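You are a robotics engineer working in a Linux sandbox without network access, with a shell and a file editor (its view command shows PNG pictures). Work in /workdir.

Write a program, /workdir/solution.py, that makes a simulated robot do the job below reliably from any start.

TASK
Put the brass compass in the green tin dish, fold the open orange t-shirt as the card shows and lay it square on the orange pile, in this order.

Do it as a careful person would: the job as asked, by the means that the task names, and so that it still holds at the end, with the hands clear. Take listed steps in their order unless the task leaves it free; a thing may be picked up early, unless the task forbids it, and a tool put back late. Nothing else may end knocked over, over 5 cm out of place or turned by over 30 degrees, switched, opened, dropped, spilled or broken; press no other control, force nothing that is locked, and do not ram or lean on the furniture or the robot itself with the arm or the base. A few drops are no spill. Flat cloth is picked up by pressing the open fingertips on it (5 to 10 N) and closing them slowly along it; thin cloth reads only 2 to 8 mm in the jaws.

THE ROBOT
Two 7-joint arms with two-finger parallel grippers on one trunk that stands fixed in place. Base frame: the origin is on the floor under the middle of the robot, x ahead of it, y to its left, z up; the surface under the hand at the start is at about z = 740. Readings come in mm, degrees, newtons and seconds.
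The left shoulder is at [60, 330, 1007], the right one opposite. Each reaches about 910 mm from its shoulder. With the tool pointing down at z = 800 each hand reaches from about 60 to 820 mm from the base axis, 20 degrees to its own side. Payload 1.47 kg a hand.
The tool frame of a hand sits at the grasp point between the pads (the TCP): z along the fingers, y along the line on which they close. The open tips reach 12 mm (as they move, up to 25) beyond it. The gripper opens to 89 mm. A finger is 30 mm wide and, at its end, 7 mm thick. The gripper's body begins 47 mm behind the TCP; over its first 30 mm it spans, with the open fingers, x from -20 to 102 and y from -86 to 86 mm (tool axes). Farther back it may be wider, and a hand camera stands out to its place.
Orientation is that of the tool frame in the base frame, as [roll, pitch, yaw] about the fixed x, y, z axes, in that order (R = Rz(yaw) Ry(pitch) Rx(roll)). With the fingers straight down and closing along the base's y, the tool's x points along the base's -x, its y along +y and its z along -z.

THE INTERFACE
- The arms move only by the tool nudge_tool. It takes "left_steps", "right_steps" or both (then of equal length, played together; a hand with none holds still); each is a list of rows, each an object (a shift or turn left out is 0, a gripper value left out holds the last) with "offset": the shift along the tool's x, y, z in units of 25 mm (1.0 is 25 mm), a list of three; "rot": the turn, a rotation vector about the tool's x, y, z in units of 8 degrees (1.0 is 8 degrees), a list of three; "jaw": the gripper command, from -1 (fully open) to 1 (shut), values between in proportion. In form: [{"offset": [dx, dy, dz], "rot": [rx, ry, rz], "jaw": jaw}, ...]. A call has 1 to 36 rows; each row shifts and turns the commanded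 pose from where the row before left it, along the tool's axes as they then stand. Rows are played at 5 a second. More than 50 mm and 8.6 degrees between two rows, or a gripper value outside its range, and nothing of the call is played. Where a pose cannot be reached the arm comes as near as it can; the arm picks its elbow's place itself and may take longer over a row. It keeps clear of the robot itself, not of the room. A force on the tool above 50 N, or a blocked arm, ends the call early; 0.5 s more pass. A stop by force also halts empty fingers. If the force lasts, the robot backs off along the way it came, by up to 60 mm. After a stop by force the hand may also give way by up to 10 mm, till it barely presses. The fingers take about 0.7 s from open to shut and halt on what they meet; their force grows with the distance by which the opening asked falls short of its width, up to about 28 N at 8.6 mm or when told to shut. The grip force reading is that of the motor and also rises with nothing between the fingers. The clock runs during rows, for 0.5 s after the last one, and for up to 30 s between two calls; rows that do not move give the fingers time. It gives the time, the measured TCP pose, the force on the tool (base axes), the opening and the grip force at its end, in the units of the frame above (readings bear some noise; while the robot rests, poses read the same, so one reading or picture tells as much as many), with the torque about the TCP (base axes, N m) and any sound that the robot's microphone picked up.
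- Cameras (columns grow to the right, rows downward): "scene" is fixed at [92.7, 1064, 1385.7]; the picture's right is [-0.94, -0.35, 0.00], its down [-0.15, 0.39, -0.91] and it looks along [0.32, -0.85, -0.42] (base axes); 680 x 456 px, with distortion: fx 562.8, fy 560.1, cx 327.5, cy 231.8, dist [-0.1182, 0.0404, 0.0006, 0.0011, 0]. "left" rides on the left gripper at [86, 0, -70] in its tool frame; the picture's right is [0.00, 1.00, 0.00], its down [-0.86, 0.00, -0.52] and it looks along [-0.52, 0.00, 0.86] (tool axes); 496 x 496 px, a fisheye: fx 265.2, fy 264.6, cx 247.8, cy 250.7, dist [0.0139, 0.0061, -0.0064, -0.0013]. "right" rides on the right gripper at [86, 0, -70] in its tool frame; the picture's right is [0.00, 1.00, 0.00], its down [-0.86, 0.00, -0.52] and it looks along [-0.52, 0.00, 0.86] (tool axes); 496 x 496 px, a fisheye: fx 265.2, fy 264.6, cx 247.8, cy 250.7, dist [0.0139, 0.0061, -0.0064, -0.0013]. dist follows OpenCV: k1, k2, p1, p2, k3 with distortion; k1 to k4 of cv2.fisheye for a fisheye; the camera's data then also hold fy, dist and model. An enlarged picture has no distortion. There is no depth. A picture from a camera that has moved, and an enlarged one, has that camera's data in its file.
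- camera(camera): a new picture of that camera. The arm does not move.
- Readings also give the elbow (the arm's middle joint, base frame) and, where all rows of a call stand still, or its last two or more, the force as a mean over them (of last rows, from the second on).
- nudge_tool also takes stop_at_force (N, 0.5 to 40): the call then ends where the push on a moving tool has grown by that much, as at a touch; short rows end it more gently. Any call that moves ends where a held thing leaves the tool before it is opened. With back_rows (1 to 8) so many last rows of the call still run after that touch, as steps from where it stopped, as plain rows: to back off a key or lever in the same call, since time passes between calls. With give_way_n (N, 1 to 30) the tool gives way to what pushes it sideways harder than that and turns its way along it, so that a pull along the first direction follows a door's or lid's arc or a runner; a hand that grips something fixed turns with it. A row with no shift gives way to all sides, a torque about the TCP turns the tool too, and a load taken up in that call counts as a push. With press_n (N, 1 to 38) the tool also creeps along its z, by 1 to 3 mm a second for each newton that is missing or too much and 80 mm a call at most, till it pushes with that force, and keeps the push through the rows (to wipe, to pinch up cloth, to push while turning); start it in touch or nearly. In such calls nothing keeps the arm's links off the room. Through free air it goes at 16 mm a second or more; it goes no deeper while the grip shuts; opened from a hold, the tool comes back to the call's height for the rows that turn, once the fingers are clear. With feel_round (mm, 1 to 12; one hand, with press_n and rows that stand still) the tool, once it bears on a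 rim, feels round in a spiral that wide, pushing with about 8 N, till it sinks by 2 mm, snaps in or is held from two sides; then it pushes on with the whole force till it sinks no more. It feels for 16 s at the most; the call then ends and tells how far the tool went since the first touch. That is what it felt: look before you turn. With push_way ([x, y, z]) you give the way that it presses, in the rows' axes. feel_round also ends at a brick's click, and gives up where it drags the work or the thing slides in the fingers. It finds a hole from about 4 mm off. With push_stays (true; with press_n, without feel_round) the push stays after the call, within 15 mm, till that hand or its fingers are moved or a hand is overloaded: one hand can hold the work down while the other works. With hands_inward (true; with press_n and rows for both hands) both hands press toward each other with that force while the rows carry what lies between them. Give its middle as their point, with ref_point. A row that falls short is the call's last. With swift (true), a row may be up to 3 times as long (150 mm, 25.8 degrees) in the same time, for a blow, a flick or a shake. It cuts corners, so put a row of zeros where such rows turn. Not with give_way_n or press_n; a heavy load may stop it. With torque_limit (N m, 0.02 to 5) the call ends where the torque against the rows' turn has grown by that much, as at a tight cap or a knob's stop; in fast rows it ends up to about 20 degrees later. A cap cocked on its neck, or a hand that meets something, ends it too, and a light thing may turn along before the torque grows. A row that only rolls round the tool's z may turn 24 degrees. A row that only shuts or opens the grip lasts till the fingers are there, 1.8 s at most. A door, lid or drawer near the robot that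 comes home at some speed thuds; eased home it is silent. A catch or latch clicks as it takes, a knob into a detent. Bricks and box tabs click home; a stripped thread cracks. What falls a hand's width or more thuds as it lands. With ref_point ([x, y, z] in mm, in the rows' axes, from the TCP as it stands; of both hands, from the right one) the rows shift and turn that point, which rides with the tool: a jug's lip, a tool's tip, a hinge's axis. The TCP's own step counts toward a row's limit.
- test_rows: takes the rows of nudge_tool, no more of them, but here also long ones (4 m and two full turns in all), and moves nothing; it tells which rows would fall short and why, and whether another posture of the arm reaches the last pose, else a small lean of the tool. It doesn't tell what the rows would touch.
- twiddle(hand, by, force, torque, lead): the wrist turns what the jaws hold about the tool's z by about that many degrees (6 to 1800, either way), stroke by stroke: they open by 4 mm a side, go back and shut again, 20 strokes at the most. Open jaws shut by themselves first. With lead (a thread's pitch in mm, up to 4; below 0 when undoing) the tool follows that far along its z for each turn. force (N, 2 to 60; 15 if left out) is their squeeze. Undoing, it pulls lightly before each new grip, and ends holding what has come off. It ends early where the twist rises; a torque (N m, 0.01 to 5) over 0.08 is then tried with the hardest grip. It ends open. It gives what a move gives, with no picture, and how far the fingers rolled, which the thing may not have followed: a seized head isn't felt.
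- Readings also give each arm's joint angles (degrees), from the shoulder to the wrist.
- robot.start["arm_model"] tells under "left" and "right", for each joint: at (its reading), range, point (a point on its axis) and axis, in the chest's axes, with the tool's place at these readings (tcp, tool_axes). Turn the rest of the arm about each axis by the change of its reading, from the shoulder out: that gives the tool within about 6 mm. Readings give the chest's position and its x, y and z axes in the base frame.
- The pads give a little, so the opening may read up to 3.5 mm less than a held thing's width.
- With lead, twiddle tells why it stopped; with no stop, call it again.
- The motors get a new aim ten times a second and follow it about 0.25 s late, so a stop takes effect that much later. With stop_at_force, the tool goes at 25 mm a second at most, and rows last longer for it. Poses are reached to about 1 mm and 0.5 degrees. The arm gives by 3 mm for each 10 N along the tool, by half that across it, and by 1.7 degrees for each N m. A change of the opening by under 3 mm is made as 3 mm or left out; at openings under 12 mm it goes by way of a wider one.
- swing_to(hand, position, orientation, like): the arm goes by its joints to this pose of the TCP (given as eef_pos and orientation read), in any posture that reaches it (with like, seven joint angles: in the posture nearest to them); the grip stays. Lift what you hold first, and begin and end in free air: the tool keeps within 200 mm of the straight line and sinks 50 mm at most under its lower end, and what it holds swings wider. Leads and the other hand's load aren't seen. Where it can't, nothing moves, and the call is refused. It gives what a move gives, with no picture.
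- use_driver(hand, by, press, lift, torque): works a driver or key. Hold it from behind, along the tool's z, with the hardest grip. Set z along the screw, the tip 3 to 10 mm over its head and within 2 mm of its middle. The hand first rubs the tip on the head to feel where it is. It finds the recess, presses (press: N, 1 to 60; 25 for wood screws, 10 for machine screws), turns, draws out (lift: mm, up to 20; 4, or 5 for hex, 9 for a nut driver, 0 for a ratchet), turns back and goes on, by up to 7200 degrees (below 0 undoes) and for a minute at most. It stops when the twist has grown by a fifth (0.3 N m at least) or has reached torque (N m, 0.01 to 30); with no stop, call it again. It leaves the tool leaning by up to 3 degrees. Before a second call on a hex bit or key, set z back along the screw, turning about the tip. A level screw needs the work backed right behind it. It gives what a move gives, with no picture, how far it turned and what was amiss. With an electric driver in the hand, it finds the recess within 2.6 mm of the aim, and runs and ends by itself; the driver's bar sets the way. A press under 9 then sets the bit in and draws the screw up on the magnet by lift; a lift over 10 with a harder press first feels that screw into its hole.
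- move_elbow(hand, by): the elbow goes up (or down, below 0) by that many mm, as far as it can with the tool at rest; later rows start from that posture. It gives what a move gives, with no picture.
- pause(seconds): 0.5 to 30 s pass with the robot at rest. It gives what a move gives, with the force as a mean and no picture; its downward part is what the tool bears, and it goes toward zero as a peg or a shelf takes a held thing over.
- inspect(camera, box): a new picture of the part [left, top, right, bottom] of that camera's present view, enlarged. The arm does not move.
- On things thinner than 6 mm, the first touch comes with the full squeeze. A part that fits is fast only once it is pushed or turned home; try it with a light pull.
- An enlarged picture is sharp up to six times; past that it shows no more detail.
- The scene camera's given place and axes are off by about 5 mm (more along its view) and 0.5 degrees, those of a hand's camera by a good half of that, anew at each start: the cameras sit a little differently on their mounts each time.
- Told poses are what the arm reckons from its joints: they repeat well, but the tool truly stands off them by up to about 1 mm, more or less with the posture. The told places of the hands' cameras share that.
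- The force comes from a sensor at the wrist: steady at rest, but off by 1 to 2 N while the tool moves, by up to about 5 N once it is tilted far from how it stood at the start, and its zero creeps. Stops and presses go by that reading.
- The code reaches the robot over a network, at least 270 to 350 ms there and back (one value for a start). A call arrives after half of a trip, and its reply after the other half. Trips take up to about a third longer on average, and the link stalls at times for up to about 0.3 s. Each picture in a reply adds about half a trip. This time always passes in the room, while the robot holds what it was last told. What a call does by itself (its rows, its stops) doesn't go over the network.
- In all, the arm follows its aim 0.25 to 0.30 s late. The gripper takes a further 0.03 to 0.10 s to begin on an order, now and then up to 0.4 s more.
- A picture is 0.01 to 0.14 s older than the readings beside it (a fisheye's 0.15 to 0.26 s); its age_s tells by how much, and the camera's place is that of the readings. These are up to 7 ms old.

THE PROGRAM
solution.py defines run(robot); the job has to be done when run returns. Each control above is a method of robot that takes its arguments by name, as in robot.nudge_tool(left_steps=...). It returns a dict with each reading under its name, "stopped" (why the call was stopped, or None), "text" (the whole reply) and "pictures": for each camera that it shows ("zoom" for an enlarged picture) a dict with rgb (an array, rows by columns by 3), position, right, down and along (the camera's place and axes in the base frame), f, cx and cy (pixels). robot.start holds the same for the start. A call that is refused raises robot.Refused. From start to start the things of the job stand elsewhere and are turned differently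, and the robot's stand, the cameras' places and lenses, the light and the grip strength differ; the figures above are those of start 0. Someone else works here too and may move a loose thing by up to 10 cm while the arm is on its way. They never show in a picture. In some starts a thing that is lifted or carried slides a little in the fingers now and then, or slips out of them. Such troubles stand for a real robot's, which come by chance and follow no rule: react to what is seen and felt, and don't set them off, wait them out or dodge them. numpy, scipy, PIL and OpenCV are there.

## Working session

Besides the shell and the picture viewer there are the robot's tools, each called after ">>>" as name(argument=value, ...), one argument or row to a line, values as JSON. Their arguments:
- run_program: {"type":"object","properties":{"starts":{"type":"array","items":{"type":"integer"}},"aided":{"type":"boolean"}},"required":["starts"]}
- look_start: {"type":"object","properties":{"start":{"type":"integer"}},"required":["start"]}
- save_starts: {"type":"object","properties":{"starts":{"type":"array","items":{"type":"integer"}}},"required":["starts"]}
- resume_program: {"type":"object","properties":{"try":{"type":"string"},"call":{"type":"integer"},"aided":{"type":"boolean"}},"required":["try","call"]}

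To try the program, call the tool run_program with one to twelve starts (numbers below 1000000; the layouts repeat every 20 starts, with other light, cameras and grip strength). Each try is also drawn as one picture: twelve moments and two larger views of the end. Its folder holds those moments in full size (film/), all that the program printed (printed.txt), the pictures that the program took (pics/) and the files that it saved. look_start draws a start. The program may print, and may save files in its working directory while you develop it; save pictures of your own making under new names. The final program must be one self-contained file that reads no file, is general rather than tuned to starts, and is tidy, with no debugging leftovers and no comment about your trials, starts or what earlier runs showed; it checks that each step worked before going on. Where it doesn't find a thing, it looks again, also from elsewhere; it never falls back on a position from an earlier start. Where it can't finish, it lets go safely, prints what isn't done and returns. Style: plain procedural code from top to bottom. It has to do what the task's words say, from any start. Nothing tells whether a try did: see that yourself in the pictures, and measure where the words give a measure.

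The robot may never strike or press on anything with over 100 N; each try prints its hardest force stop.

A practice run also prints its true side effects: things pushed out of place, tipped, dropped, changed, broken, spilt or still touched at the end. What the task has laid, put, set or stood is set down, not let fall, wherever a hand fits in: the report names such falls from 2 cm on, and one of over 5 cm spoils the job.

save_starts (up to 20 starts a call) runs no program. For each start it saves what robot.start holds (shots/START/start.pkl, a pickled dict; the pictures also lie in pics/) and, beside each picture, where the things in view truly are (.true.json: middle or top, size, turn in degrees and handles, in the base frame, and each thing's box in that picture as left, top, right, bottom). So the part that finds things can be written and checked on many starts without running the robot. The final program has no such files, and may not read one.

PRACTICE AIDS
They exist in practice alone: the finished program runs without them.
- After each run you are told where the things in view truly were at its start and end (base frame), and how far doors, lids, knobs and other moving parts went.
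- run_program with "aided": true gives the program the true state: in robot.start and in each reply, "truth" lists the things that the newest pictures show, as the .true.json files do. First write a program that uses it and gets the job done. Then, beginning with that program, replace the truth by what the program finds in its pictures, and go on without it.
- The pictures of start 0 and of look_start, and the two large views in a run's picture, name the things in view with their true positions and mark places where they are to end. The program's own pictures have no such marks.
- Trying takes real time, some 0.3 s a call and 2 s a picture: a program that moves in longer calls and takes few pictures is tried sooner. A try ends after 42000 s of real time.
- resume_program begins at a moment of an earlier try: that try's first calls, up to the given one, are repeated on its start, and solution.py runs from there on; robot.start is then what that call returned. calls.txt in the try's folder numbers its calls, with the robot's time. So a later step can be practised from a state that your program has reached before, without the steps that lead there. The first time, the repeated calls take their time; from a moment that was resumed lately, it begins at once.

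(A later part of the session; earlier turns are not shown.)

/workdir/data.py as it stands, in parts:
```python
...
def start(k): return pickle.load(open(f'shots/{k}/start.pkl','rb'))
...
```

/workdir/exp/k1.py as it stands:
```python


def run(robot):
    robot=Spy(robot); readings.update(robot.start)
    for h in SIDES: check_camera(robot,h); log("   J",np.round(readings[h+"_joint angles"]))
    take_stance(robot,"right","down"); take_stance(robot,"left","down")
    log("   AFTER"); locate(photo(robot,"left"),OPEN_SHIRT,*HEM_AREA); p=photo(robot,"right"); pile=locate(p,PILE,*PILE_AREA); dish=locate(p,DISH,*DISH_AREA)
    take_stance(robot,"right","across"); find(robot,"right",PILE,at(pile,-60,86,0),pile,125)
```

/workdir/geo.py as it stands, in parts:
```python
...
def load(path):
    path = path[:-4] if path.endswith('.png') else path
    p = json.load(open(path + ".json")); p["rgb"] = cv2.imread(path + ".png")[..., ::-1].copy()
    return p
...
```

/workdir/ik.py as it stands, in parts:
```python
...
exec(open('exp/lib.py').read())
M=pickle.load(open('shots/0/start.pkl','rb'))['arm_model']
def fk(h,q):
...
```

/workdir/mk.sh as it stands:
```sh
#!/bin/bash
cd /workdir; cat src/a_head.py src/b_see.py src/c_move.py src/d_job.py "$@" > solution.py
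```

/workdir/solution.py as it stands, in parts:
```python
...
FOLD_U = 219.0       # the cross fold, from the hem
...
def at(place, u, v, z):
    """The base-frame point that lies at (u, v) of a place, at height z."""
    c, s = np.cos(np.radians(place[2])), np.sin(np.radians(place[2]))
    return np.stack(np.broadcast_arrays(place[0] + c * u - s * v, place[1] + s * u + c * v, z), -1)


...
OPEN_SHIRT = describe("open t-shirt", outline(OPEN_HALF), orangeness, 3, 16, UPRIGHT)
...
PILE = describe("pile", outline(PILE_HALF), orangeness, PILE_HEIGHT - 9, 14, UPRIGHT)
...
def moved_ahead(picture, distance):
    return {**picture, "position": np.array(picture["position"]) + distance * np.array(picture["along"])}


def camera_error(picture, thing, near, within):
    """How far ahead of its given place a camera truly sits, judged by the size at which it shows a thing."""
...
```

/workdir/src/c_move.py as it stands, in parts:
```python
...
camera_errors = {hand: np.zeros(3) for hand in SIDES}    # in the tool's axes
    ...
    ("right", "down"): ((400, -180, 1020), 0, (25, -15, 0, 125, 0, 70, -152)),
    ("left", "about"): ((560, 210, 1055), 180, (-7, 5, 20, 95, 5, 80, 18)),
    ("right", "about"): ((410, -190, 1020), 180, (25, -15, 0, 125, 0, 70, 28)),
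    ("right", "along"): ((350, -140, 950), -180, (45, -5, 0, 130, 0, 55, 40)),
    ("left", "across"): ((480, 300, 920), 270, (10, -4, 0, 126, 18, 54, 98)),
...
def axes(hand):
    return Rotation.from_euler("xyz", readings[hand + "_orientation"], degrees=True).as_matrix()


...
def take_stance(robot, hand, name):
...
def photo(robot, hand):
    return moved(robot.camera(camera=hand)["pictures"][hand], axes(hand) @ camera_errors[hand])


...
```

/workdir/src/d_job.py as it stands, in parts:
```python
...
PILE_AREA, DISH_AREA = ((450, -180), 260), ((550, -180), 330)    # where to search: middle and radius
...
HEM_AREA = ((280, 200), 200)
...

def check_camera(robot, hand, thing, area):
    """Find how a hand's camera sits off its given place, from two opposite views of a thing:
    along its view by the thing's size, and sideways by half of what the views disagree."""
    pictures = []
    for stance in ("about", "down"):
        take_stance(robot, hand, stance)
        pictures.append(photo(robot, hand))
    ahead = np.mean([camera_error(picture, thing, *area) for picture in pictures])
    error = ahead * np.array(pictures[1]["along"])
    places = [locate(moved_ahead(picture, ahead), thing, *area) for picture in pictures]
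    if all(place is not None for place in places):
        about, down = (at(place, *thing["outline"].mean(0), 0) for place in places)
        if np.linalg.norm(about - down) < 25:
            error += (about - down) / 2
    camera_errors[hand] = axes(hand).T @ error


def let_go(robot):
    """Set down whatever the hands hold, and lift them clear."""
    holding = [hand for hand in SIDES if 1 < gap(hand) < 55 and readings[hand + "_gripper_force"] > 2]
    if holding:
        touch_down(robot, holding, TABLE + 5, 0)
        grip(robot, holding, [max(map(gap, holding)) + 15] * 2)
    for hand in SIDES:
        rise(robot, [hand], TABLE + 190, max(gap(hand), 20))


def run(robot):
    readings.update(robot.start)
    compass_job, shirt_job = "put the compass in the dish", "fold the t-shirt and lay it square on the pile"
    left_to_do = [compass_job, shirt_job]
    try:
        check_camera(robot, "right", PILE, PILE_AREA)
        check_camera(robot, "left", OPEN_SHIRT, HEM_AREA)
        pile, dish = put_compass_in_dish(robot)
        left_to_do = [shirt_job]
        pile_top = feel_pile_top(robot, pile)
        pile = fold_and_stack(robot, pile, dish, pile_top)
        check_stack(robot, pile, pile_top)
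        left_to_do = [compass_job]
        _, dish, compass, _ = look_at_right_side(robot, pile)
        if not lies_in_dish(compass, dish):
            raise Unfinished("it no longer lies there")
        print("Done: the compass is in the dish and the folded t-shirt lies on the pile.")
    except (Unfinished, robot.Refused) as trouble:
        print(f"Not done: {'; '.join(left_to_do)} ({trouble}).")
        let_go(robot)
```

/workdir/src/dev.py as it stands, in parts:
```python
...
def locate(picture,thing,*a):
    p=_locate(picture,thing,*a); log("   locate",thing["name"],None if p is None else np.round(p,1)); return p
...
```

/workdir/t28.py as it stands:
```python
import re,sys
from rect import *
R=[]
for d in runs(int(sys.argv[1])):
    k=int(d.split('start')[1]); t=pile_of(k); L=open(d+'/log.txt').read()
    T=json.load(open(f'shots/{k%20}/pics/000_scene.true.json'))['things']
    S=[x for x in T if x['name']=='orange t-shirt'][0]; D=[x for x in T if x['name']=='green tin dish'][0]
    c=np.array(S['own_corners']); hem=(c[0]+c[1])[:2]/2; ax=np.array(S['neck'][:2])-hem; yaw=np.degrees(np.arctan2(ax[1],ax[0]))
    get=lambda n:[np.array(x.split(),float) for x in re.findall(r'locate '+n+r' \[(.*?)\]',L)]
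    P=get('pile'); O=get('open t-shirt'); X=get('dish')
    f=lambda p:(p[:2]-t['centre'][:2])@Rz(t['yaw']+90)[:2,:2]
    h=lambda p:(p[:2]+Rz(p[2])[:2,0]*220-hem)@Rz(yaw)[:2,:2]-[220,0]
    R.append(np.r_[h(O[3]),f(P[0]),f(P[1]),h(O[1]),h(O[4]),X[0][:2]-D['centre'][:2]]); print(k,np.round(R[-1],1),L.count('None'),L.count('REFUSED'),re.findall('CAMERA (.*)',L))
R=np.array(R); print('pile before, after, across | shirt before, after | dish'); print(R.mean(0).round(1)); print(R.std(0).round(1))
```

>>> run_program(
  starts=[196,197,198,199,240,241,242,243,252,253],
  aided=true,
)

```text
start 196: the program crashed; ended at 0 s after 0 calls; force stops 0; side effects: none; picture: runs/038_start196/film.png
truly, at the start (base frame, mm): brass compass middle [388.0, -221.0, 791.0], turned -63.0 degrees; compass dish top [609.0, -144.0, 744.0], turned -98.0 degrees; orange t-shirt middle [471.0, 216.0, 742.0], its own corners (two of the hem, then the upper outer ends) [[221.0, 353.0, 742.0], [262.0, 22.0, 742.0], [616.0, -21.0, 743.0], [554.0, 480.0, 743.0]], the middle of its top edge [672.0, 241.0, 742.0], 100% lying open; folded orange t-shirt middle [393.0, -226.0, 771.0], turned -87.0 degrees; folded orange t-shirt middle [404.0, -220.0, 750.0], turned -90.0 degrees; green tin dish middle [609.0, -144.0, 750.0], turned -98.0 degrees; folding card middle [788.0, -76.0, 873.0], turned -87.0 degrees
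truly, at the end (base frame, mm): brass compass middle [388.0, -221.0, 791.0], turned -63.0 degrees; compass dish top [609.0, -144.0, 744.0], turned -98.0 degrees; orange t-shirt middle [471.0, 216.0, 742.0], its own corners (two of the hem, then the upper outer ends) [[221.0, 353.0, 742.0], [262.0, 22.0, 742.0], [616.0, -21.0, 743.0], [554.0, 480.0, 743.0]], the middle of its top edge [672.0, 241.0, 742.0], 100% lying open; folded orange t-shirt middle [393.0, -226.0, 771.0], turned -87.0 degrees; folded orange t-shirt middle [404.0, -220.0, 750.0], turned -90.0 degrees; green tin dish middle [609.0, -144.0, 750.0], turned -98.0 degrees; folding card middle [788.0, -76.0, 873.0], turned -87.0 degrees
Traceback (most recent call last):
  File "solution.py", line 852, in run
    for h in SIDES: check_camera(robot,h); log("   J",np.round(readings[h+"_joint angles"]))
                    ~~~~~~~~~~~~^^^^^^^^^
  File "solution.py", line 847, in check_camera
    _cam(robot,hand,*a); log("   CAMERA",hand,*np.round(camera_errors[hand],1))
    ~~~~^^^^^^^^^^^^^^^
TypeError: check_camera() missing 2 required positional arguments: 'thing' and 'area'

start 197: the program crashed; ended at 0 s after 0 calls; force stops 0; side effects: none; picture: runs/038_start197/film.png
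truly, at the start (base frame, mm): brass compass middle [338.0, -149.0, 791.0], turned -63.0 degrees; compass dish top [570.0, -193.0, 744.0], turned -78.0 degrees; orange t-shirt middle [471.0, 266.0, 742.0], its own corners (two of the hem, then the upper outer ends) [[221.0, 403.0, 742.0], [262.0, 72.0, 742.0], [616.0, 29.0, 743.0], [554.0, 530.0, 743.0]], the middle of its top edge [672.0, 290.0, 742.0], 100% lying open; folded orange t-shirt middle [343.0, -154.0, 771.0], turned -87.0 degrees; folded orange t-shirt middle [354.0, -148.0, 750.0], turned -89.0 degrees; green tin dish middle [570.0, -193.0, 750.0], turned -78.0 degrees; folding card middle [784.0, -102.0, 873.0], turned -93.0 degrees
truly, at the end (base frame, mm): brass compass middle [338.0, -149.0, 791.0], turned -63.0 degrees; compass dish top [570.0, -193.0, 744.0], turned -78.0 degrees; orange t-shirt middle [471.0, 266.0, 742.0], its own corners (two of the hem, then the upper outer ends) [[221.0, 403.0, 742.0], [262.0, 72.0, 742.0], [616.0, 29.0, 743.0], [554.0, 530.0, 743.0]], the middle of its top edge [672.0, 290.0, 742.0], 100% lying open; folded orange t-shirt middle [343.0, -154.0, 771.0], turned -87.0 degrees; folded orange t-shirt middle [354.0, -148.0, 750.0], turned -89.0 degrees; green tin dish middle [570.0, -193.0, 750.0], turned -78.0 degrees; folding card middle [784.0, -102.0, 873.0], turned -93.0 degrees
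Traceback (most recent call last):
  File "solution.py", line 852, in run
    for h in SIDES: check_camera(robot,h); log("   J",np.round(readings[h+"_joint angles"]))
                    ~~~~~~~~~~~~^^^^^^^^^
  File "solution.py", line 847, in check_camera
    _cam(robot,hand,*a); log("   CAMERA",hand,*np.round(camera_errors[hand],1))
    ~~~~^^^^^^^^^^^^^^^
TypeError: check_camera() missing 2 required positional arguments: 'thing' and 'area'

start 198: the program crashed; ended at 0 s after 0 calls; force stops 0; side effects: none; picture: runs/038_start198/film.png
truly, at the start (base frame, mm): brass compass middle [426.0, -194.0, 791.0], turned -72.0 degrees; compass dish top [647.0, -200.0, 744.0], turned -102.0 degrees; orange t-shirt middle [521.0, 166.0, 742.0], its own corners (two of the hem, then the upper outer ends) [[271.0, 303.0, 742.0], [312.0, -28.0, 742.0], [666.0, -71.0, 743.0], [604.0, 431.0, 743.0]], the middle of its top edge [722.0, 191.0, 742.0], 100% lying open; folded orange t-shirt middle [431.0, -200.0, 771.0], turned -96.0 degrees; folded orange t-shirt middle [441.0, -202.0, 750.0], turned -99.0 degrees; green tin dish middle [647.0, -200.0, 750.0], turned -102.0 degrees
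truly, at the end (base frame, mm): brass compass middle [426.0, -194.0, 791.0], turned -72.0 degrees; compass dish top [647.0, -200.0, 744.0], turned -102.0 degrees; orange t-shirt middle [521.0, 166.0, 742.0], its own corners (two of the hem, then the upper outer ends) [[271.0, 303.0, 742.0], [312.0, -28.0, 742.0], [666.0, -71.0, 743.0], [604.0, 431.0, 743.0]], the middle of its top edge [722.0, 191.0, 742.0], 100% lying open; folded orange t-shirt middle [431.0, -200.0, 771.0], turned -96.0 degrees; folded orange t-shirt middle [441.0, -202.0, 750.0], turned -99.0 degrees; green tin dish middle [647.0, -200.0, 750.0], turned -102.0 degrees
Traceback (most recent call last):
  File "solution.py", line 852, in run
    for h in SIDES: check_camera(robot,h); log("   J",np.round(readings[h+"_joint angles"]))
                    ~~~~~~~~~~~~^^^^^^^^^
  File "solution.py", line 847, in check_camera
    _cam(robot,hand,*a); log("   CAMERA",hand,*np.round(camera_errors[hand],1))
    ~~~~^^^^^^^^^^^^^^^
TypeError: check_camera() missing 2 required positional arguments: 'thing' and 'area'

start 199: the program crashed; ended at 0 s after 0 calls; force stops 0; side effects: none; picture: runs/038_start199/film.png
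truly, at the start (base frame, mm): brass compass middle [378.0, -155.0, 791.0], turned -56.0 degrees; compass dish top [594.0, -264.0, 744.0], turned -96.0 degrees; orange t-shirt middle [471.0, 216.0, 742.0], its own corners (two of the hem, then the upper outer ends) [[221.0, 353.0, 742.0], [262.0, 22.0, 742.0], [616.0, -21.0, 743.0], [554.0, 480.0, 743.0]], the middle of its top edge [672.0, 241.0, 742.0], 100% lying open; folded orange t-shirt middle [383.0, -159.0, 771.0], turned -80.0 degrees; green tin dish middle [594.0, -264.0, 750.0], turned -96.0 degrees; folded orange t-shirt middle [394.0, -147.0, 750.0], turned -82.0 degrees; folding card middle [787.0, -142.0, 873.0], turned -88.0 degrees
truly, at the end (base frame, mm): brass compass middle [378.0, -155.0, 791.0], turned -56.0 degrees; compass dish top [594.0, -264.0, 744.0], turned -96.0 degrees; orange t-shirt middle [471.0, 216.0, 742.0], its own corners (two of the hem, then the upper outer ends) [[221.0, 353.0, 742.0], [262.0, 22.0, 742.0], [616.0, -21.0, 743.0], [554.0, 480.0, 743.0]], the middle of its top edge [672.0, 241.0, 742.0], 100% lying open; folded orange t-shirt middle [383.0, -159.0, 771.0], turned -80.0 degrees; green tin dish middle [594.0, -264.0, 750.0], turned -96.0 degrees; folded orange t-shirt middle [394.0, -147.0, 750.0], turned -82.0 degrees; folding card middle [787.0, -142.0, 873.0], turned -88.0 degrees
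Traceback (most recent call last):
  File "solution.py", line 852, in run
    for h in SIDES: check_camera(robot,h); log("   J",np.round(readings[h+"_joint angles"]))
                    ~~~~~~~~~~~~^^^^^^^^^
  File "solution.py", line 847, in check_camera
    _cam(robot,hand,*a); log("   CAMERA",hand,*np.round(camera_errors[hand],1))
    ~~~~^^^^^^^^^^^^^^^
TypeError: check_camera() missing 2 required positional arguments: 'thing' and 'area'

start 240: the program crashed; ended at 0 s after 0 calls; force stops 0; side effects: none; picture: runs/038_start240/film.png
truly, at the start (base frame, mm): brass compass middle [410.0, -119.0, 791.0], turned -60.0 degrees; compass dish top [671.0, -208.0, 744.0], turned -109.0 degrees; orange t-shirt middle [503.0, 269.0, 742.0], its own corners (two of the hem, then the upper outer ends) [[253.0, 406.0, 742.0], [293.0, 76.0, 742.0], [647.0, 32.0, 743.0], [587.0, 533.0, 743.0]], the middle of its top edge [704.0, 293.0, 742.0], 100% lying open; folded orange t-shirt middle [415.0, -124.0, 771.0], turned -84.0 degrees; folded orange t-shirt middle [427.0, -115.0, 750.0], turned -86.0 degrees; folding card middle [853.0, 77.0, 873.0], turned -90.0 degrees
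truly, at the end (base frame, mm): brass compass middle [410.0, -119.0, 791.0], turned -60.0 degrees; compass dish top [671.0, -208.0, 744.0], turned -109.0 degrees; orange t-shirt middle [503.0, 269.0, 742.0], its own corners (two of the hem, then the upper outer ends) [[253.0, 406.0, 742.0], [293.0, 76.0, 742.0], [647.0, 32.0, 743.0], [587.0, 533.0, 743.0]], the middle of its top edge [704.0, 293.0, 742.0], 100% lying open; folded orange t-shirt middle [415.0, -124.0, 771.0], turned -84.0 degrees; folded orange t-shirt middle [427.0, -115.0, 750.0], turned -86.0 degrees; folding card middle [853.0, 77.0, 873.0], turned -90.0 degrees
Traceback (most recent call last):
  File "solution.py", line 852, in run
    for h in SIDES: check_camera(robot,h); log("   J",np.round(readings[h+"_joint angles"]))
                    ~~~~~~~~~~~~^^^^^^^^^
  File "solution.py", line 847, in check_camera
    _cam(robot,hand,*a); log("   CAMERA",hand,*np.round(camera_errors[hand],1))
    ~~~~^^^^^^^^^^^^^^^
TypeError: check_camera() missing 2 required positional arguments: 'thing' and 'area'

start 241: the program crashed; ended at 0 s after 0 calls; force stops 0; side effects: none; picture: runs/038_start241/film.png
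truly, at the start (base frame, mm): brass compass middle [354.0, -209.0, 791.0], turned -58.0 degrees; compass dish top [596.0, -239.0, 744.0], turned -113.0 degrees; orange t-shirt middle [471.0, 166.0, 742.0], its own corners (two of the hem, then the upper outer ends) [[221.0, 303.0, 742.0], [262.0, -28.0, 742.0], [616.0, -71.0, 743.0], [554.0, 430.0, 743.0]], the middle of its top edge [672.0, 191.0, 742.0], 100% lying open; folded orange t-shirt middle [359.0, -213.0, 771.0], turned -82.0 degrees; folded orange t-shirt middle [371.0, -202.0, 750.0], turned -84.0 degrees; green tin dish middle [596.0, -239.0, 750.0], turned -113.0 degrees; folding card middle [785.0, -140.0, 873.0], turned -92.0 degrees
truly, at the end (base frame, mm): brass compass middle [354.0, -209.0, 791.0], turned -58.0 degrees; compass dish top [596.0, -239.0, 744.0], turned -113.0 degrees; orange t-shirt middle [471.0, 166.0, 742.0], its own corners (two of the hem, then the upper outer ends) [[221.0, 303.0, 742.0], [262.0, -28.0, 742.0], [616.0, -71.0, 743.0], [554.0, 430.0, 743.0]], the middle of its top edge [672.0, 191.0, 742.0], 100% lying open; folded orange t-shirt middle [359.0, -213.0, 771.0], turned -82.0 degrees; folded orange t-shirt middle [371.0, -202.0, 750.0], turned -84.0 degrees; green tin dish middle [596.0, -239.0, 750.0], turned -113.0 degrees; folding card middle [785.0, -140.0, 873.0], turned -92.0 degrees
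Traceback (most recent call last):
  File "solution.py", line 852, in run
    for h in SIDES: check_camera(robot,h); log("   J",np.round(readings[h+"_joint angles"]))
                    ~~~~~~~~~~~~^^^^^^^^^
  File "solution.py", line 847, in check_camera
    _cam(robot,hand,*a); log("   CAMERA",hand,*np.round(camera_errors[hand],1))
    ~~~~^^^^^^^^^^^^^^^
TypeError: check_camera() missing 2 required positional arguments: 'thing' and 'area'

start 242: the program crashed; ended at 0 s after 0 calls; force stops 0; side effects: none; picture: runs/038_start242/film.png
truly, at the start (base frame, mm): brass compass middle [425.0, -266.0, 791.0], turned -44.0 degrees; compass dish top [649.0, -274.0, 744.0], turned -80.0 degrees; orange t-shirt middle [512.0, 180.0, 742.0], its own corners (two of the hem, then the upper outer ends) [[262.0, 317.0, 742.0], [303.0, -14.0, 742.0], [657.0, -56.0, 743.0], [595.0, 444.0, 743.0]], the middle of its top edge [713.0, 205.0, 742.0], 100% lying open; folded orange t-shirt middle [431.0, -269.0, 771.0], turned -68.0 degrees; folded orange t-shirt middle [439.0, -261.0, 750.0], turned -70.0 degrees; green tin dish middle [649.0, -274.0, 750.0], turned -80.0 degrees
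truly, at the end (base frame, mm): brass compass middle [425.0, -266.0, 791.0], turned -44.0 degrees; compass dish top [649.0, -274.0, 744.0], turned -80.0 degrees; orange t-shirt middle [512.0, 180.0, 742.0], its own corners (two of the hem, then the upper outer ends) [[262.0, 317.0, 742.0], [303.0, -14.0, 742.0], [657.0, -56.0, 743.0], [595.0, 444.0, 743.0]], the middle of its top edge [713.0, 205.0, 742.0], 100% lying open; folded orange t-shirt middle [431.0, -269.0, 771.0], turned -68.0 degrees; folded orange t-shirt middle [439.0, -261.0, 750.0], turned -70.0 degrees; green tin dish middle [649.0, -274.0, 750.0], turned -80.0 degrees
Traceback (most recent call last):
  File "solution.py", line 852, in run
    for h in SIDES: check_camera(robot,h); log("   J",np.round(readings[h+"_joint angles"]))
                    ~~~~~~~~~~~~^^^^^^^^^
  File "solution.py", line 847, in check_camera
    _cam(robot,hand,*a); log("   CAMERA",hand,*np.round(camera_errors[hand],1))
    ~~~~^^^^^^^^^^^^^^^
TypeError: check_camera() missing 2 required positional arguments: 'thing' and 'area'

start 243: the program crashed; ended at 0 s after 0 calls; force stops 0; side effects: none; picture: runs/038_start243/film.png
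truly, at the start (base frame, mm): brass compass middle [445.0, -240.0, 791.0], turned -65.0 degrees; compass dish top [684.0, -304.0, 744.0], turned -92.0 degrees; orange t-shirt middle [553.0, 149.0, 742.0], its own corners (two of the hem, then the upper outer ends) [[304.0, 287.0, 742.0], [343.0, -43.0, 742.0], [696.0, -88.0, 743.0], [637.0, 413.0, 743.0]], the middle of its top edge [754.0, 173.0, 742.0], 100% lying open; folded orange t-shirt middle [450.0, -244.0, 771.0], turned -88.0 degrees; folded orange t-shirt middle [460.0, -240.0, 750.0], turned -91.0 degrees; green tin dish middle [684.0, -304.0, 750.0], turned -92.0 degrees
truly, at the end (base frame, mm): brass compass middle [445.0, -240.0, 791.0], turned -65.0 degrees; compass dish top [684.0, -304.0, 744.0], turned -92.0 degrees; orange t-shirt middle [553.0, 149.0, 742.0], its own corners (two of the hem, then the upper outer ends) [[304.0, 287.0, 742.0], [343.0, -43.0, 742.0], [696.0, -88.0, 743.0], [637.0, 413.0, 743.0]], the middle of its top edge [754.0, 173.0, 742.0], 100% lying open; folded orange t-shirt middle [450.0, -244.0, 771.0], turned -88.0 degrees; folded orange t-shirt middle [460.0, -240.0, 750.0], turned -91.0 degrees; green tin dish middle [684.0, -304.0, 750.0], turned -92.0 degrees
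Traceback (most recent call last):
  File "solution.py", line 852, in run
    for h in SIDES: check_camera(robot,h); log("   J",np.round(readings[h+"_joint angles"]))
                    ~~~~~~~~~~~~^^^^^^^^^
  File "solution.py", line 847, in check_camera
    _cam(robot,hand,*a); log("   CAMERA",hand,*np.round(camera_errors[hand],1))
    ~~~~^^^^^^^^^^^^^^^
TypeError: check_camera() missing 2 required positional arguments: 'thing' and 'area'

start 252: the program crashed; ended at 0 s after 0 calls; force stops 0; side effects: none; picture: runs/038_start252/film.png
truly, at the start (base frame, mm): brass compass middle [363.0, -168.0, 791.0], turned -82.0 degrees; compass dish top [604.0, -73.0, 744.0], turned -71.0 degrees; orange t-shirt middle [471.0, 266.0, 742.0], its own corners (two of the hem, then the upper outer ends) [[221.0, 403.0, 742.0], [262.0, 72.0, 742.0], [616.0, 29.0, 743.0], [554.0, 530.0, 743.0]], the middle of its top edge [672.0, 290.0, 742.0], 100% lying open; folded orange t-shirt middle [366.0, -174.0, 771.0], turned -106.0 degrees; folded orange t-shirt middle [376.0, -173.0, 750.0], turned -108.0 degrees; green tin dish middle [604.0, -73.0, 750.0], turned -71.0 degrees; folding card middle [794.0, -1.0, 873.0], turned -87.0 degrees
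truly, at the end (base frame, mm): brass compass middle [363.0, -168.0, 791.0], turned -82.0 degrees; compass dish top [604.0, -73.0, 744.0], turned -71.0 degrees; orange t-shirt middle [471.0, 266.0, 742.0], its own corners (two of the hem, then the upper outer ends) [[221.0, 403.0, 742.0], [262.0, 72.0, 742.0], [616.0, 29.0, 743.0], [554.0, 530.0, 743.0]], the middle of its top edge [672.0, 290.0, 742.0], 100% lying open; folded orange t-shirt middle [366.0, -174.0, 771.0], turned -106.0 degrees; folded orange t-shirt middle [376.0, -173.0, 750.0], turned -108.0 degrees; green tin dish middle [604.0, -73.0, 750.0], turned -71.0 degrees; folding card middle [794.0, -1.0, 873.0], turned -87.0 degrees
Traceback (most recent call last):
  File "solution.py", line 852, in run
    for h in SIDES: check_camera(robot,h); log("   J",np.round(readings[h+"_joint angles"]))
                    ~~~~~~~~~~~~^^^^^^^^^
  File "solution.py", line 847, in check_camera
    _cam(robot,hand,*a); log("   CAMERA",hand,*np.round(camera_errors[hand],1))
    ~~~~^^^^^^^^^^^^^^^
TypeError: check_camera() missing 2 required positional arguments: 'thing' and 'area'

start 253: the program crashed; ended at 0 s after 0 calls; force stops 0; side effects: none; picture: runs/038_start253/film.png
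truly, at the start (base frame, mm): brass compass middle [422.0, -116.0, 791.0], turned -86.0 degrees; compass dish top [644.0, -216.0, 744.0], turned -84.0 degrees; orange t-shirt middle [521.0, 266.0, 742.0], its own corners (two of the hem, then the upper outer ends) [[271.0, 403.0, 742.0], [311.0, 72.0, 742.0], [666.0, 29.0, 743.0], [604.0, 531.0, 743.0]], the middle of its top edge [722.0, 291.0, 742.0], 100% lying open; folded orange t-shirt middle [425.0, -122.0, 771.0], turned -110.0 degrees; folded orange t-shirt middle [434.0, -119.0, 750.0], turned -113.0 degrees; green tin dish middle [644.0, -216.0, 750.0], turned -84.0 degrees; folding card middle [826.0, -103.0, 873.0], turned -89.0 degrees
truly, at the end (base frame, mm): brass compass middle [422.0, -116.0, 791.0], turned -86.0 degrees; compass dish top [644.0, -216.0, 744.0], turned -84.0 degrees; orange t-shirt middle [521.0, 266.0, 742.0], its own corners (two of the hem, then the upper outer ends) [[271.0, 403.0, 742.0], [311.0, 72.0, 742.0], [666.0, 29.0, 743.0], [604.0, 531.0, 743.0]], the middle of its top edge [722.0, 291.0, 742.0], 100% lying open; folded orange t-shirt middle [425.0, -122.0, 771.0], turned -110.0 degrees; folded orange t-shirt middle [434.0, -119.0, 750.0], turned -113.0 degrees; green tin dish middle [644.0, -216.0, 750.0], turned -84.0 degrees; folding card middle [826.0, -103.0, 873.0], turned -89.0 degrees
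Traceback (most recent call last):
  File "solution.py", line 852, in run
    for h in SIDES: check_camera(robot,h); log("   J",np.round(readings[h+"_joint angles"]))
                    ~~~~~~~~~~~~^^^^^^^^^
  File "solution.py", line 847, in check_camera
    _cam(robot,hand,*a); log("   CAMERA",hand,*np.round(camera_errors[hand],1))
    ~~~~^^^^^^^^^^^^^^^
TypeError: check_camera() missing 2 required positional arguments: 'thing' and 'area'
```

```bash
cd /workdir; cp old/solution_027.py solution.py; python -c "
import numpy as np,sys; np.set_printoptions(linewidth=200,suppress=True); sys.argv=['',38]; exec(open('t28.py').read())"; grep -h "   J" runs/038_start{196,197,240}/log.txt; grep -h take_stance runs/038_start196/log.txt | cut -c1-170
```

```text
pile before, after, across | shirt before, after | dish
nan
nan<string>:14: RuntimeWarning: Mean of empty slice.
numpy/_core/_methods.py:144: RuntimeWarning: invalid value encountered in scalar divide
  ret = ret.dtype.type(ret / rcount)
numpy/_core/_methods.py:222: RuntimeWarning: Degrees of freedom <= 0 for slice
  ret = _var(a, axis=axis, dtype=dtype, out=out, ddof=ddof,
numpy/_core/_methods.py:180: RuntimeWarning: invalid value encountered in divide
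  arrmean = um.true_divide(arrmean, div, out=arrmean,
numpy/_core/_methods.py:214: RuntimeWarning: invalid value encountered in scalar divide
  ret = ret.dtype.type(ret / rcount)
grep: runs/038_start196/log.txt: No such file or directory
grep: runs/038_start197/log.txt: No such file or directory
grep: runs/038_start240/log.txt: No such file or directory
grep: runs/038_start196/log.txt: No such file or directory
```

```bash
cd /workdir; python - <<'E'
def sub(f,a,b):
    s=open(f).read(); assert s.count(a)==1,(f,a,s.count(a)); open(f,'w').write(s.replace(a,b))
sub('src/c_move.py','''    ("left", "about"): ((560, 210, 1055), 180, (-7, 5, 20, 95, 5, 80, 18)),
    ("right", "about"): ((410, -190, 1020), 180, (25, -15, 0, 125, 0, 70, 28)),
''','''    ("left", "looking back"): ((560, 320, 1055), 180, (0, 5, 10, 95, 0, 80, 10)),
    ("right", "looking back"): ((520, 10, 1055), 180, (38, 20, 0, 80, 0, 80, 38)),
    ("left", "looking ahead"): ((420, 320, 1055), 0, (-15, -15, 10, 120, 0, 76, -165)),
    ("right", "looking ahead"): ((420, 10, 1055), 0, (44, 0, 0, 100, 0, 80, -136)),
''')
s=open('src/d_job.py').read(); i=s.index('def check_camera'); j=s.index('def let_go')
s=s[:i]+'''def check_camera(robot, hand):
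    """Find how a hand's camera sits off its given place, from two opposite views of the open shirt:
    along its view by the shirt's size, and sideways by half of what the views disagree."""
    pictures = []
    for stance in ("looking back", "looking ahead"):
        take_stance(robot, hand, stance)
        pictures.append(photo(robot, hand))
    ahead = np.mean([camera_error(picture, OPEN_SHIRT, *HEM_AREA) for picture in pictures])
    error = ahead * np.array(pictures[-1]["along"])
    places = [locate(moved_ahead(picture, ahead), OPEN_SHIRT, *HEM_AREA) for picture in pictures]
    if all(place is not None for place in places):
        disagreement = at(places[0], FOLD_U, 0, 0) - at(places[1], FOLD_U, 0, 0)
        if np.linalg.norm(disagreement) < 25:
            error += disagreement / 2
    camera_errors[hand] = axes(hand).T @ error


'''+s[j:]
open('src/d_job.py','w').write(s)
sub('src/d_job.py','''        check_camera(robot, "right", PILE, PILE_AREA)
        check_camera(robot, "left", OPEN_SHIRT, HEM_AREA)
''','''        check_camera(robot, "left")
        check_camera(robot, "right")
        take_stance(robot, "right", "down")
        take_stance(robot, "left", "down")
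''')
print('edited')
import pickle
s=pickle.load(open('shots/0/start.pkl','rb'))
print(str(s['arm_model']['left'])[:900])
E
./mk.sh src/dev.py exp/k1.py; grep -n "def check_camera" solution.py; grep -n "R.append" t28.py | cut -c1-120
```

```text
edited
{'at': [35.54, -26.88, -16.02, 124.09, -7.23, 81.97, -157.77], 'range': [[-175.0, 175.0], [-116.0, 118.0], [-175.0, 175.0], [-3.0, 181.0], [-175.0, 175.0], [-95.0, 178.0], [-175.0, 175.0]], 'point': [[60.0, 330.0, 0.0], [60.0, 330.0, 0.0], [-47.8, 407.0, 261.4], [-2.7, 392.6, 284.2], [324.9, 269.5, 312.3], [324.9, 269.5, 312.3], [395.2, 240.7, 215.3]], 'axis': [[0.0, 0.0, -1.0], [0.5813, 0.8137, 0.0], [0.3679, -0.2628, -0.892], [0.3585, 0.9252, -0.1247], [-0.9167, 0.3741, 0.1401], [0.3778, 0.9259, -0.0002], [0.0004, 0.0, 1.0]], 'slides': [False, False, False, False, False, False, False], 'tcp': [395.2, 240.7, 65.5], 'tool_axes': [[-1.0, -0.0006, 0.0005], [-0.0006, 1.0, 0.0], [-0.0004, 0.0, -1.0]]}
751:def check_camera(robot, hand):
850:def check_camera(robot,hand,*a):
13:    R.append(np.r_[h(O[3]),f(P[0]),f(P[1]),h(O[1]),h(O[4]),X[0][:2]-D['centre'][:2]]); print(k,np.round(R[-1],1),L.co
```

```bash
cd /workdir && ls && ls src exp old && cat mk.sh && wc -l src/*.py && cat src/a_head.py
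```

```text
data.py
dur.py
exp
fin.py
fl.py
geo.py
ik.py
meas.py
mk.sh
multi.py
old
ov.py
pics
rect.py
runs
sheet.py
shots
solution.py
src
start0
strip.py
strips.py
t1.py
t10.py
t11.py
t12.py
t13.py
t14.py
t15.py
t16.py
t17.py
t18.py
t19.py
t2.py
t20.py
t21.py
t22.py
t23.py
t24.py
t25.py
t26.py
t27.py
t28.py
t3.py
t4.py
t5.py
t6.py
t7.py
t8.py
t9.py
view
exp:
c1.py
c2.py
d1.py
e1.py
e2.py
e3.py
e4.py
f.py
k1.py
lib.py
r1.py
s1.py
s2.py
seq.py
v1.py
v2.py
v3.py
v4.py
v5.py
v6.py
v7.py

old:
solution_021.py
solution_022.py
solution_027.py
src_015
src_019
src_027

src:
a_head.py
b_see.py
c_move.py
d_job.py
dev.py
#!/bin/bash
cd /workdir; cat src/a_head.py src/b_see.py src/c_move.py src/d_job.py "$@" > solution.py
   67 src/a_head.py
  210 src/b_see.py
  156 src/c_move.py
  366 src/d_job.py
   52 src/dev.py
  851 total
"""Put the compass in the dish, fold the t-shirt and lay it on the pile.

The fold is the card's: both sides go to the back, then the hem goes behind the
collar. Each fold line is pinched up with both hands, lifted till the loose part
hangs, and laid down over that part, so the shirt stays face up throughout.

Lengths are in mm and angles in degrees. A place is (x, y, yaw) in the base
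frame. A thing's own axes are u (for a shirt: from hem to collar) and v (left).
"""
import cv2
import numpy as np
from scipy.spatial.transform import Rotation

TABLE = 740.0
SHOULDERS = {"left": np.array([60.0, 330.0, 1007.0]), "right": np.array([60.0, -330.0, 1007.0])}
SIDES = {"left": 1, "right": -1}
FINGER = 25.0        # from the TCP to the shut fingertips
WIDE = 89.0          # the gripper's full opening

COMPASS_WIDTH, COMPASS_HEIGHT = 50.0, 19.0
DISH_HEIGHT = 20.0
PILE_HEIGHT = 42.0   # nominal; it is felt before the shirt is laid on it
FOLD_V = 77.0        # the side folds, from the shirt's middle line
FOLD_U = 219.0       # the cross fold, from the hem

# Left halves of outlines, as (u, v).
OPEN_HALF = [(-1, 0), (-1, 166), (259, 166), (247, 203), (337, 260), (400, 157),
             (433, 68), (445, 54), (434, 30), (431, 0)]
FOLDED_HALF = [(-1, 0), (-1, FOLD_V + 3), (422, FOLD_V + 2), (426, 68), (437, 54), (424, 30), (421, 0)]
PILE_HALF = [(-114, 0), (-112, 56), (-105, 78), (-88, 88), (80, 91), (90, 82), (98, 60),
             (107, 50), (98, 25), (96, 0)]
DISH_HALF = [(-51, 0), (-51, 50), (-40, 60), (40, 60), (51, 50), (51, 0)]
RIM_HALF = [(-9, 0), (-9, 23), (9, 23), (9, 0)]
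DIAL_HALF = [(-23 * np.cos(a), 23 * np.sin(a)) for a in np.linspace(0, np.pi, 13)]


class Unfinished(Exception):
    """The job can't go on; the message says why."""


# ---------------------------------------------------------------- geometry

def turn(axis, angle):
    return Rotation.from_euler(axis, angle, degrees=True).as_matrix()


def at(place, u, v, z):
    """The base-frame point that lies at (u, v) of a place, at height z."""
    c, s = np.cos(np.radians(place[2])), np.sin(np.radians(place[2]))
    return np.stack(np.broadcast_arrays(place[0] + c * u - s * v, place[1] + s * u + c * v, z), -1)


def own(place, points):
    """The (u, v) of base-frame points in a place's axes."""
    return (np.asarray(points)[..., :2] - place[:2]) @ turn("z", place[2])[:2, :2]


def outline(left_half, right_half=None):
    right = np.array(right_half or left_half, float)[-2:0:-1] * [1, -1]
    return np.vstack([np.array(left_half, float), right])


def depth_inside(thing, place, point):
    """How far a point lies inside a thing's outline (below 0: outside)."""
    u, v = own(place, point)
    return cv2.pointPolygonTest(thing["outline"].astype(np.float32), (float(u), float(v)), True)
```

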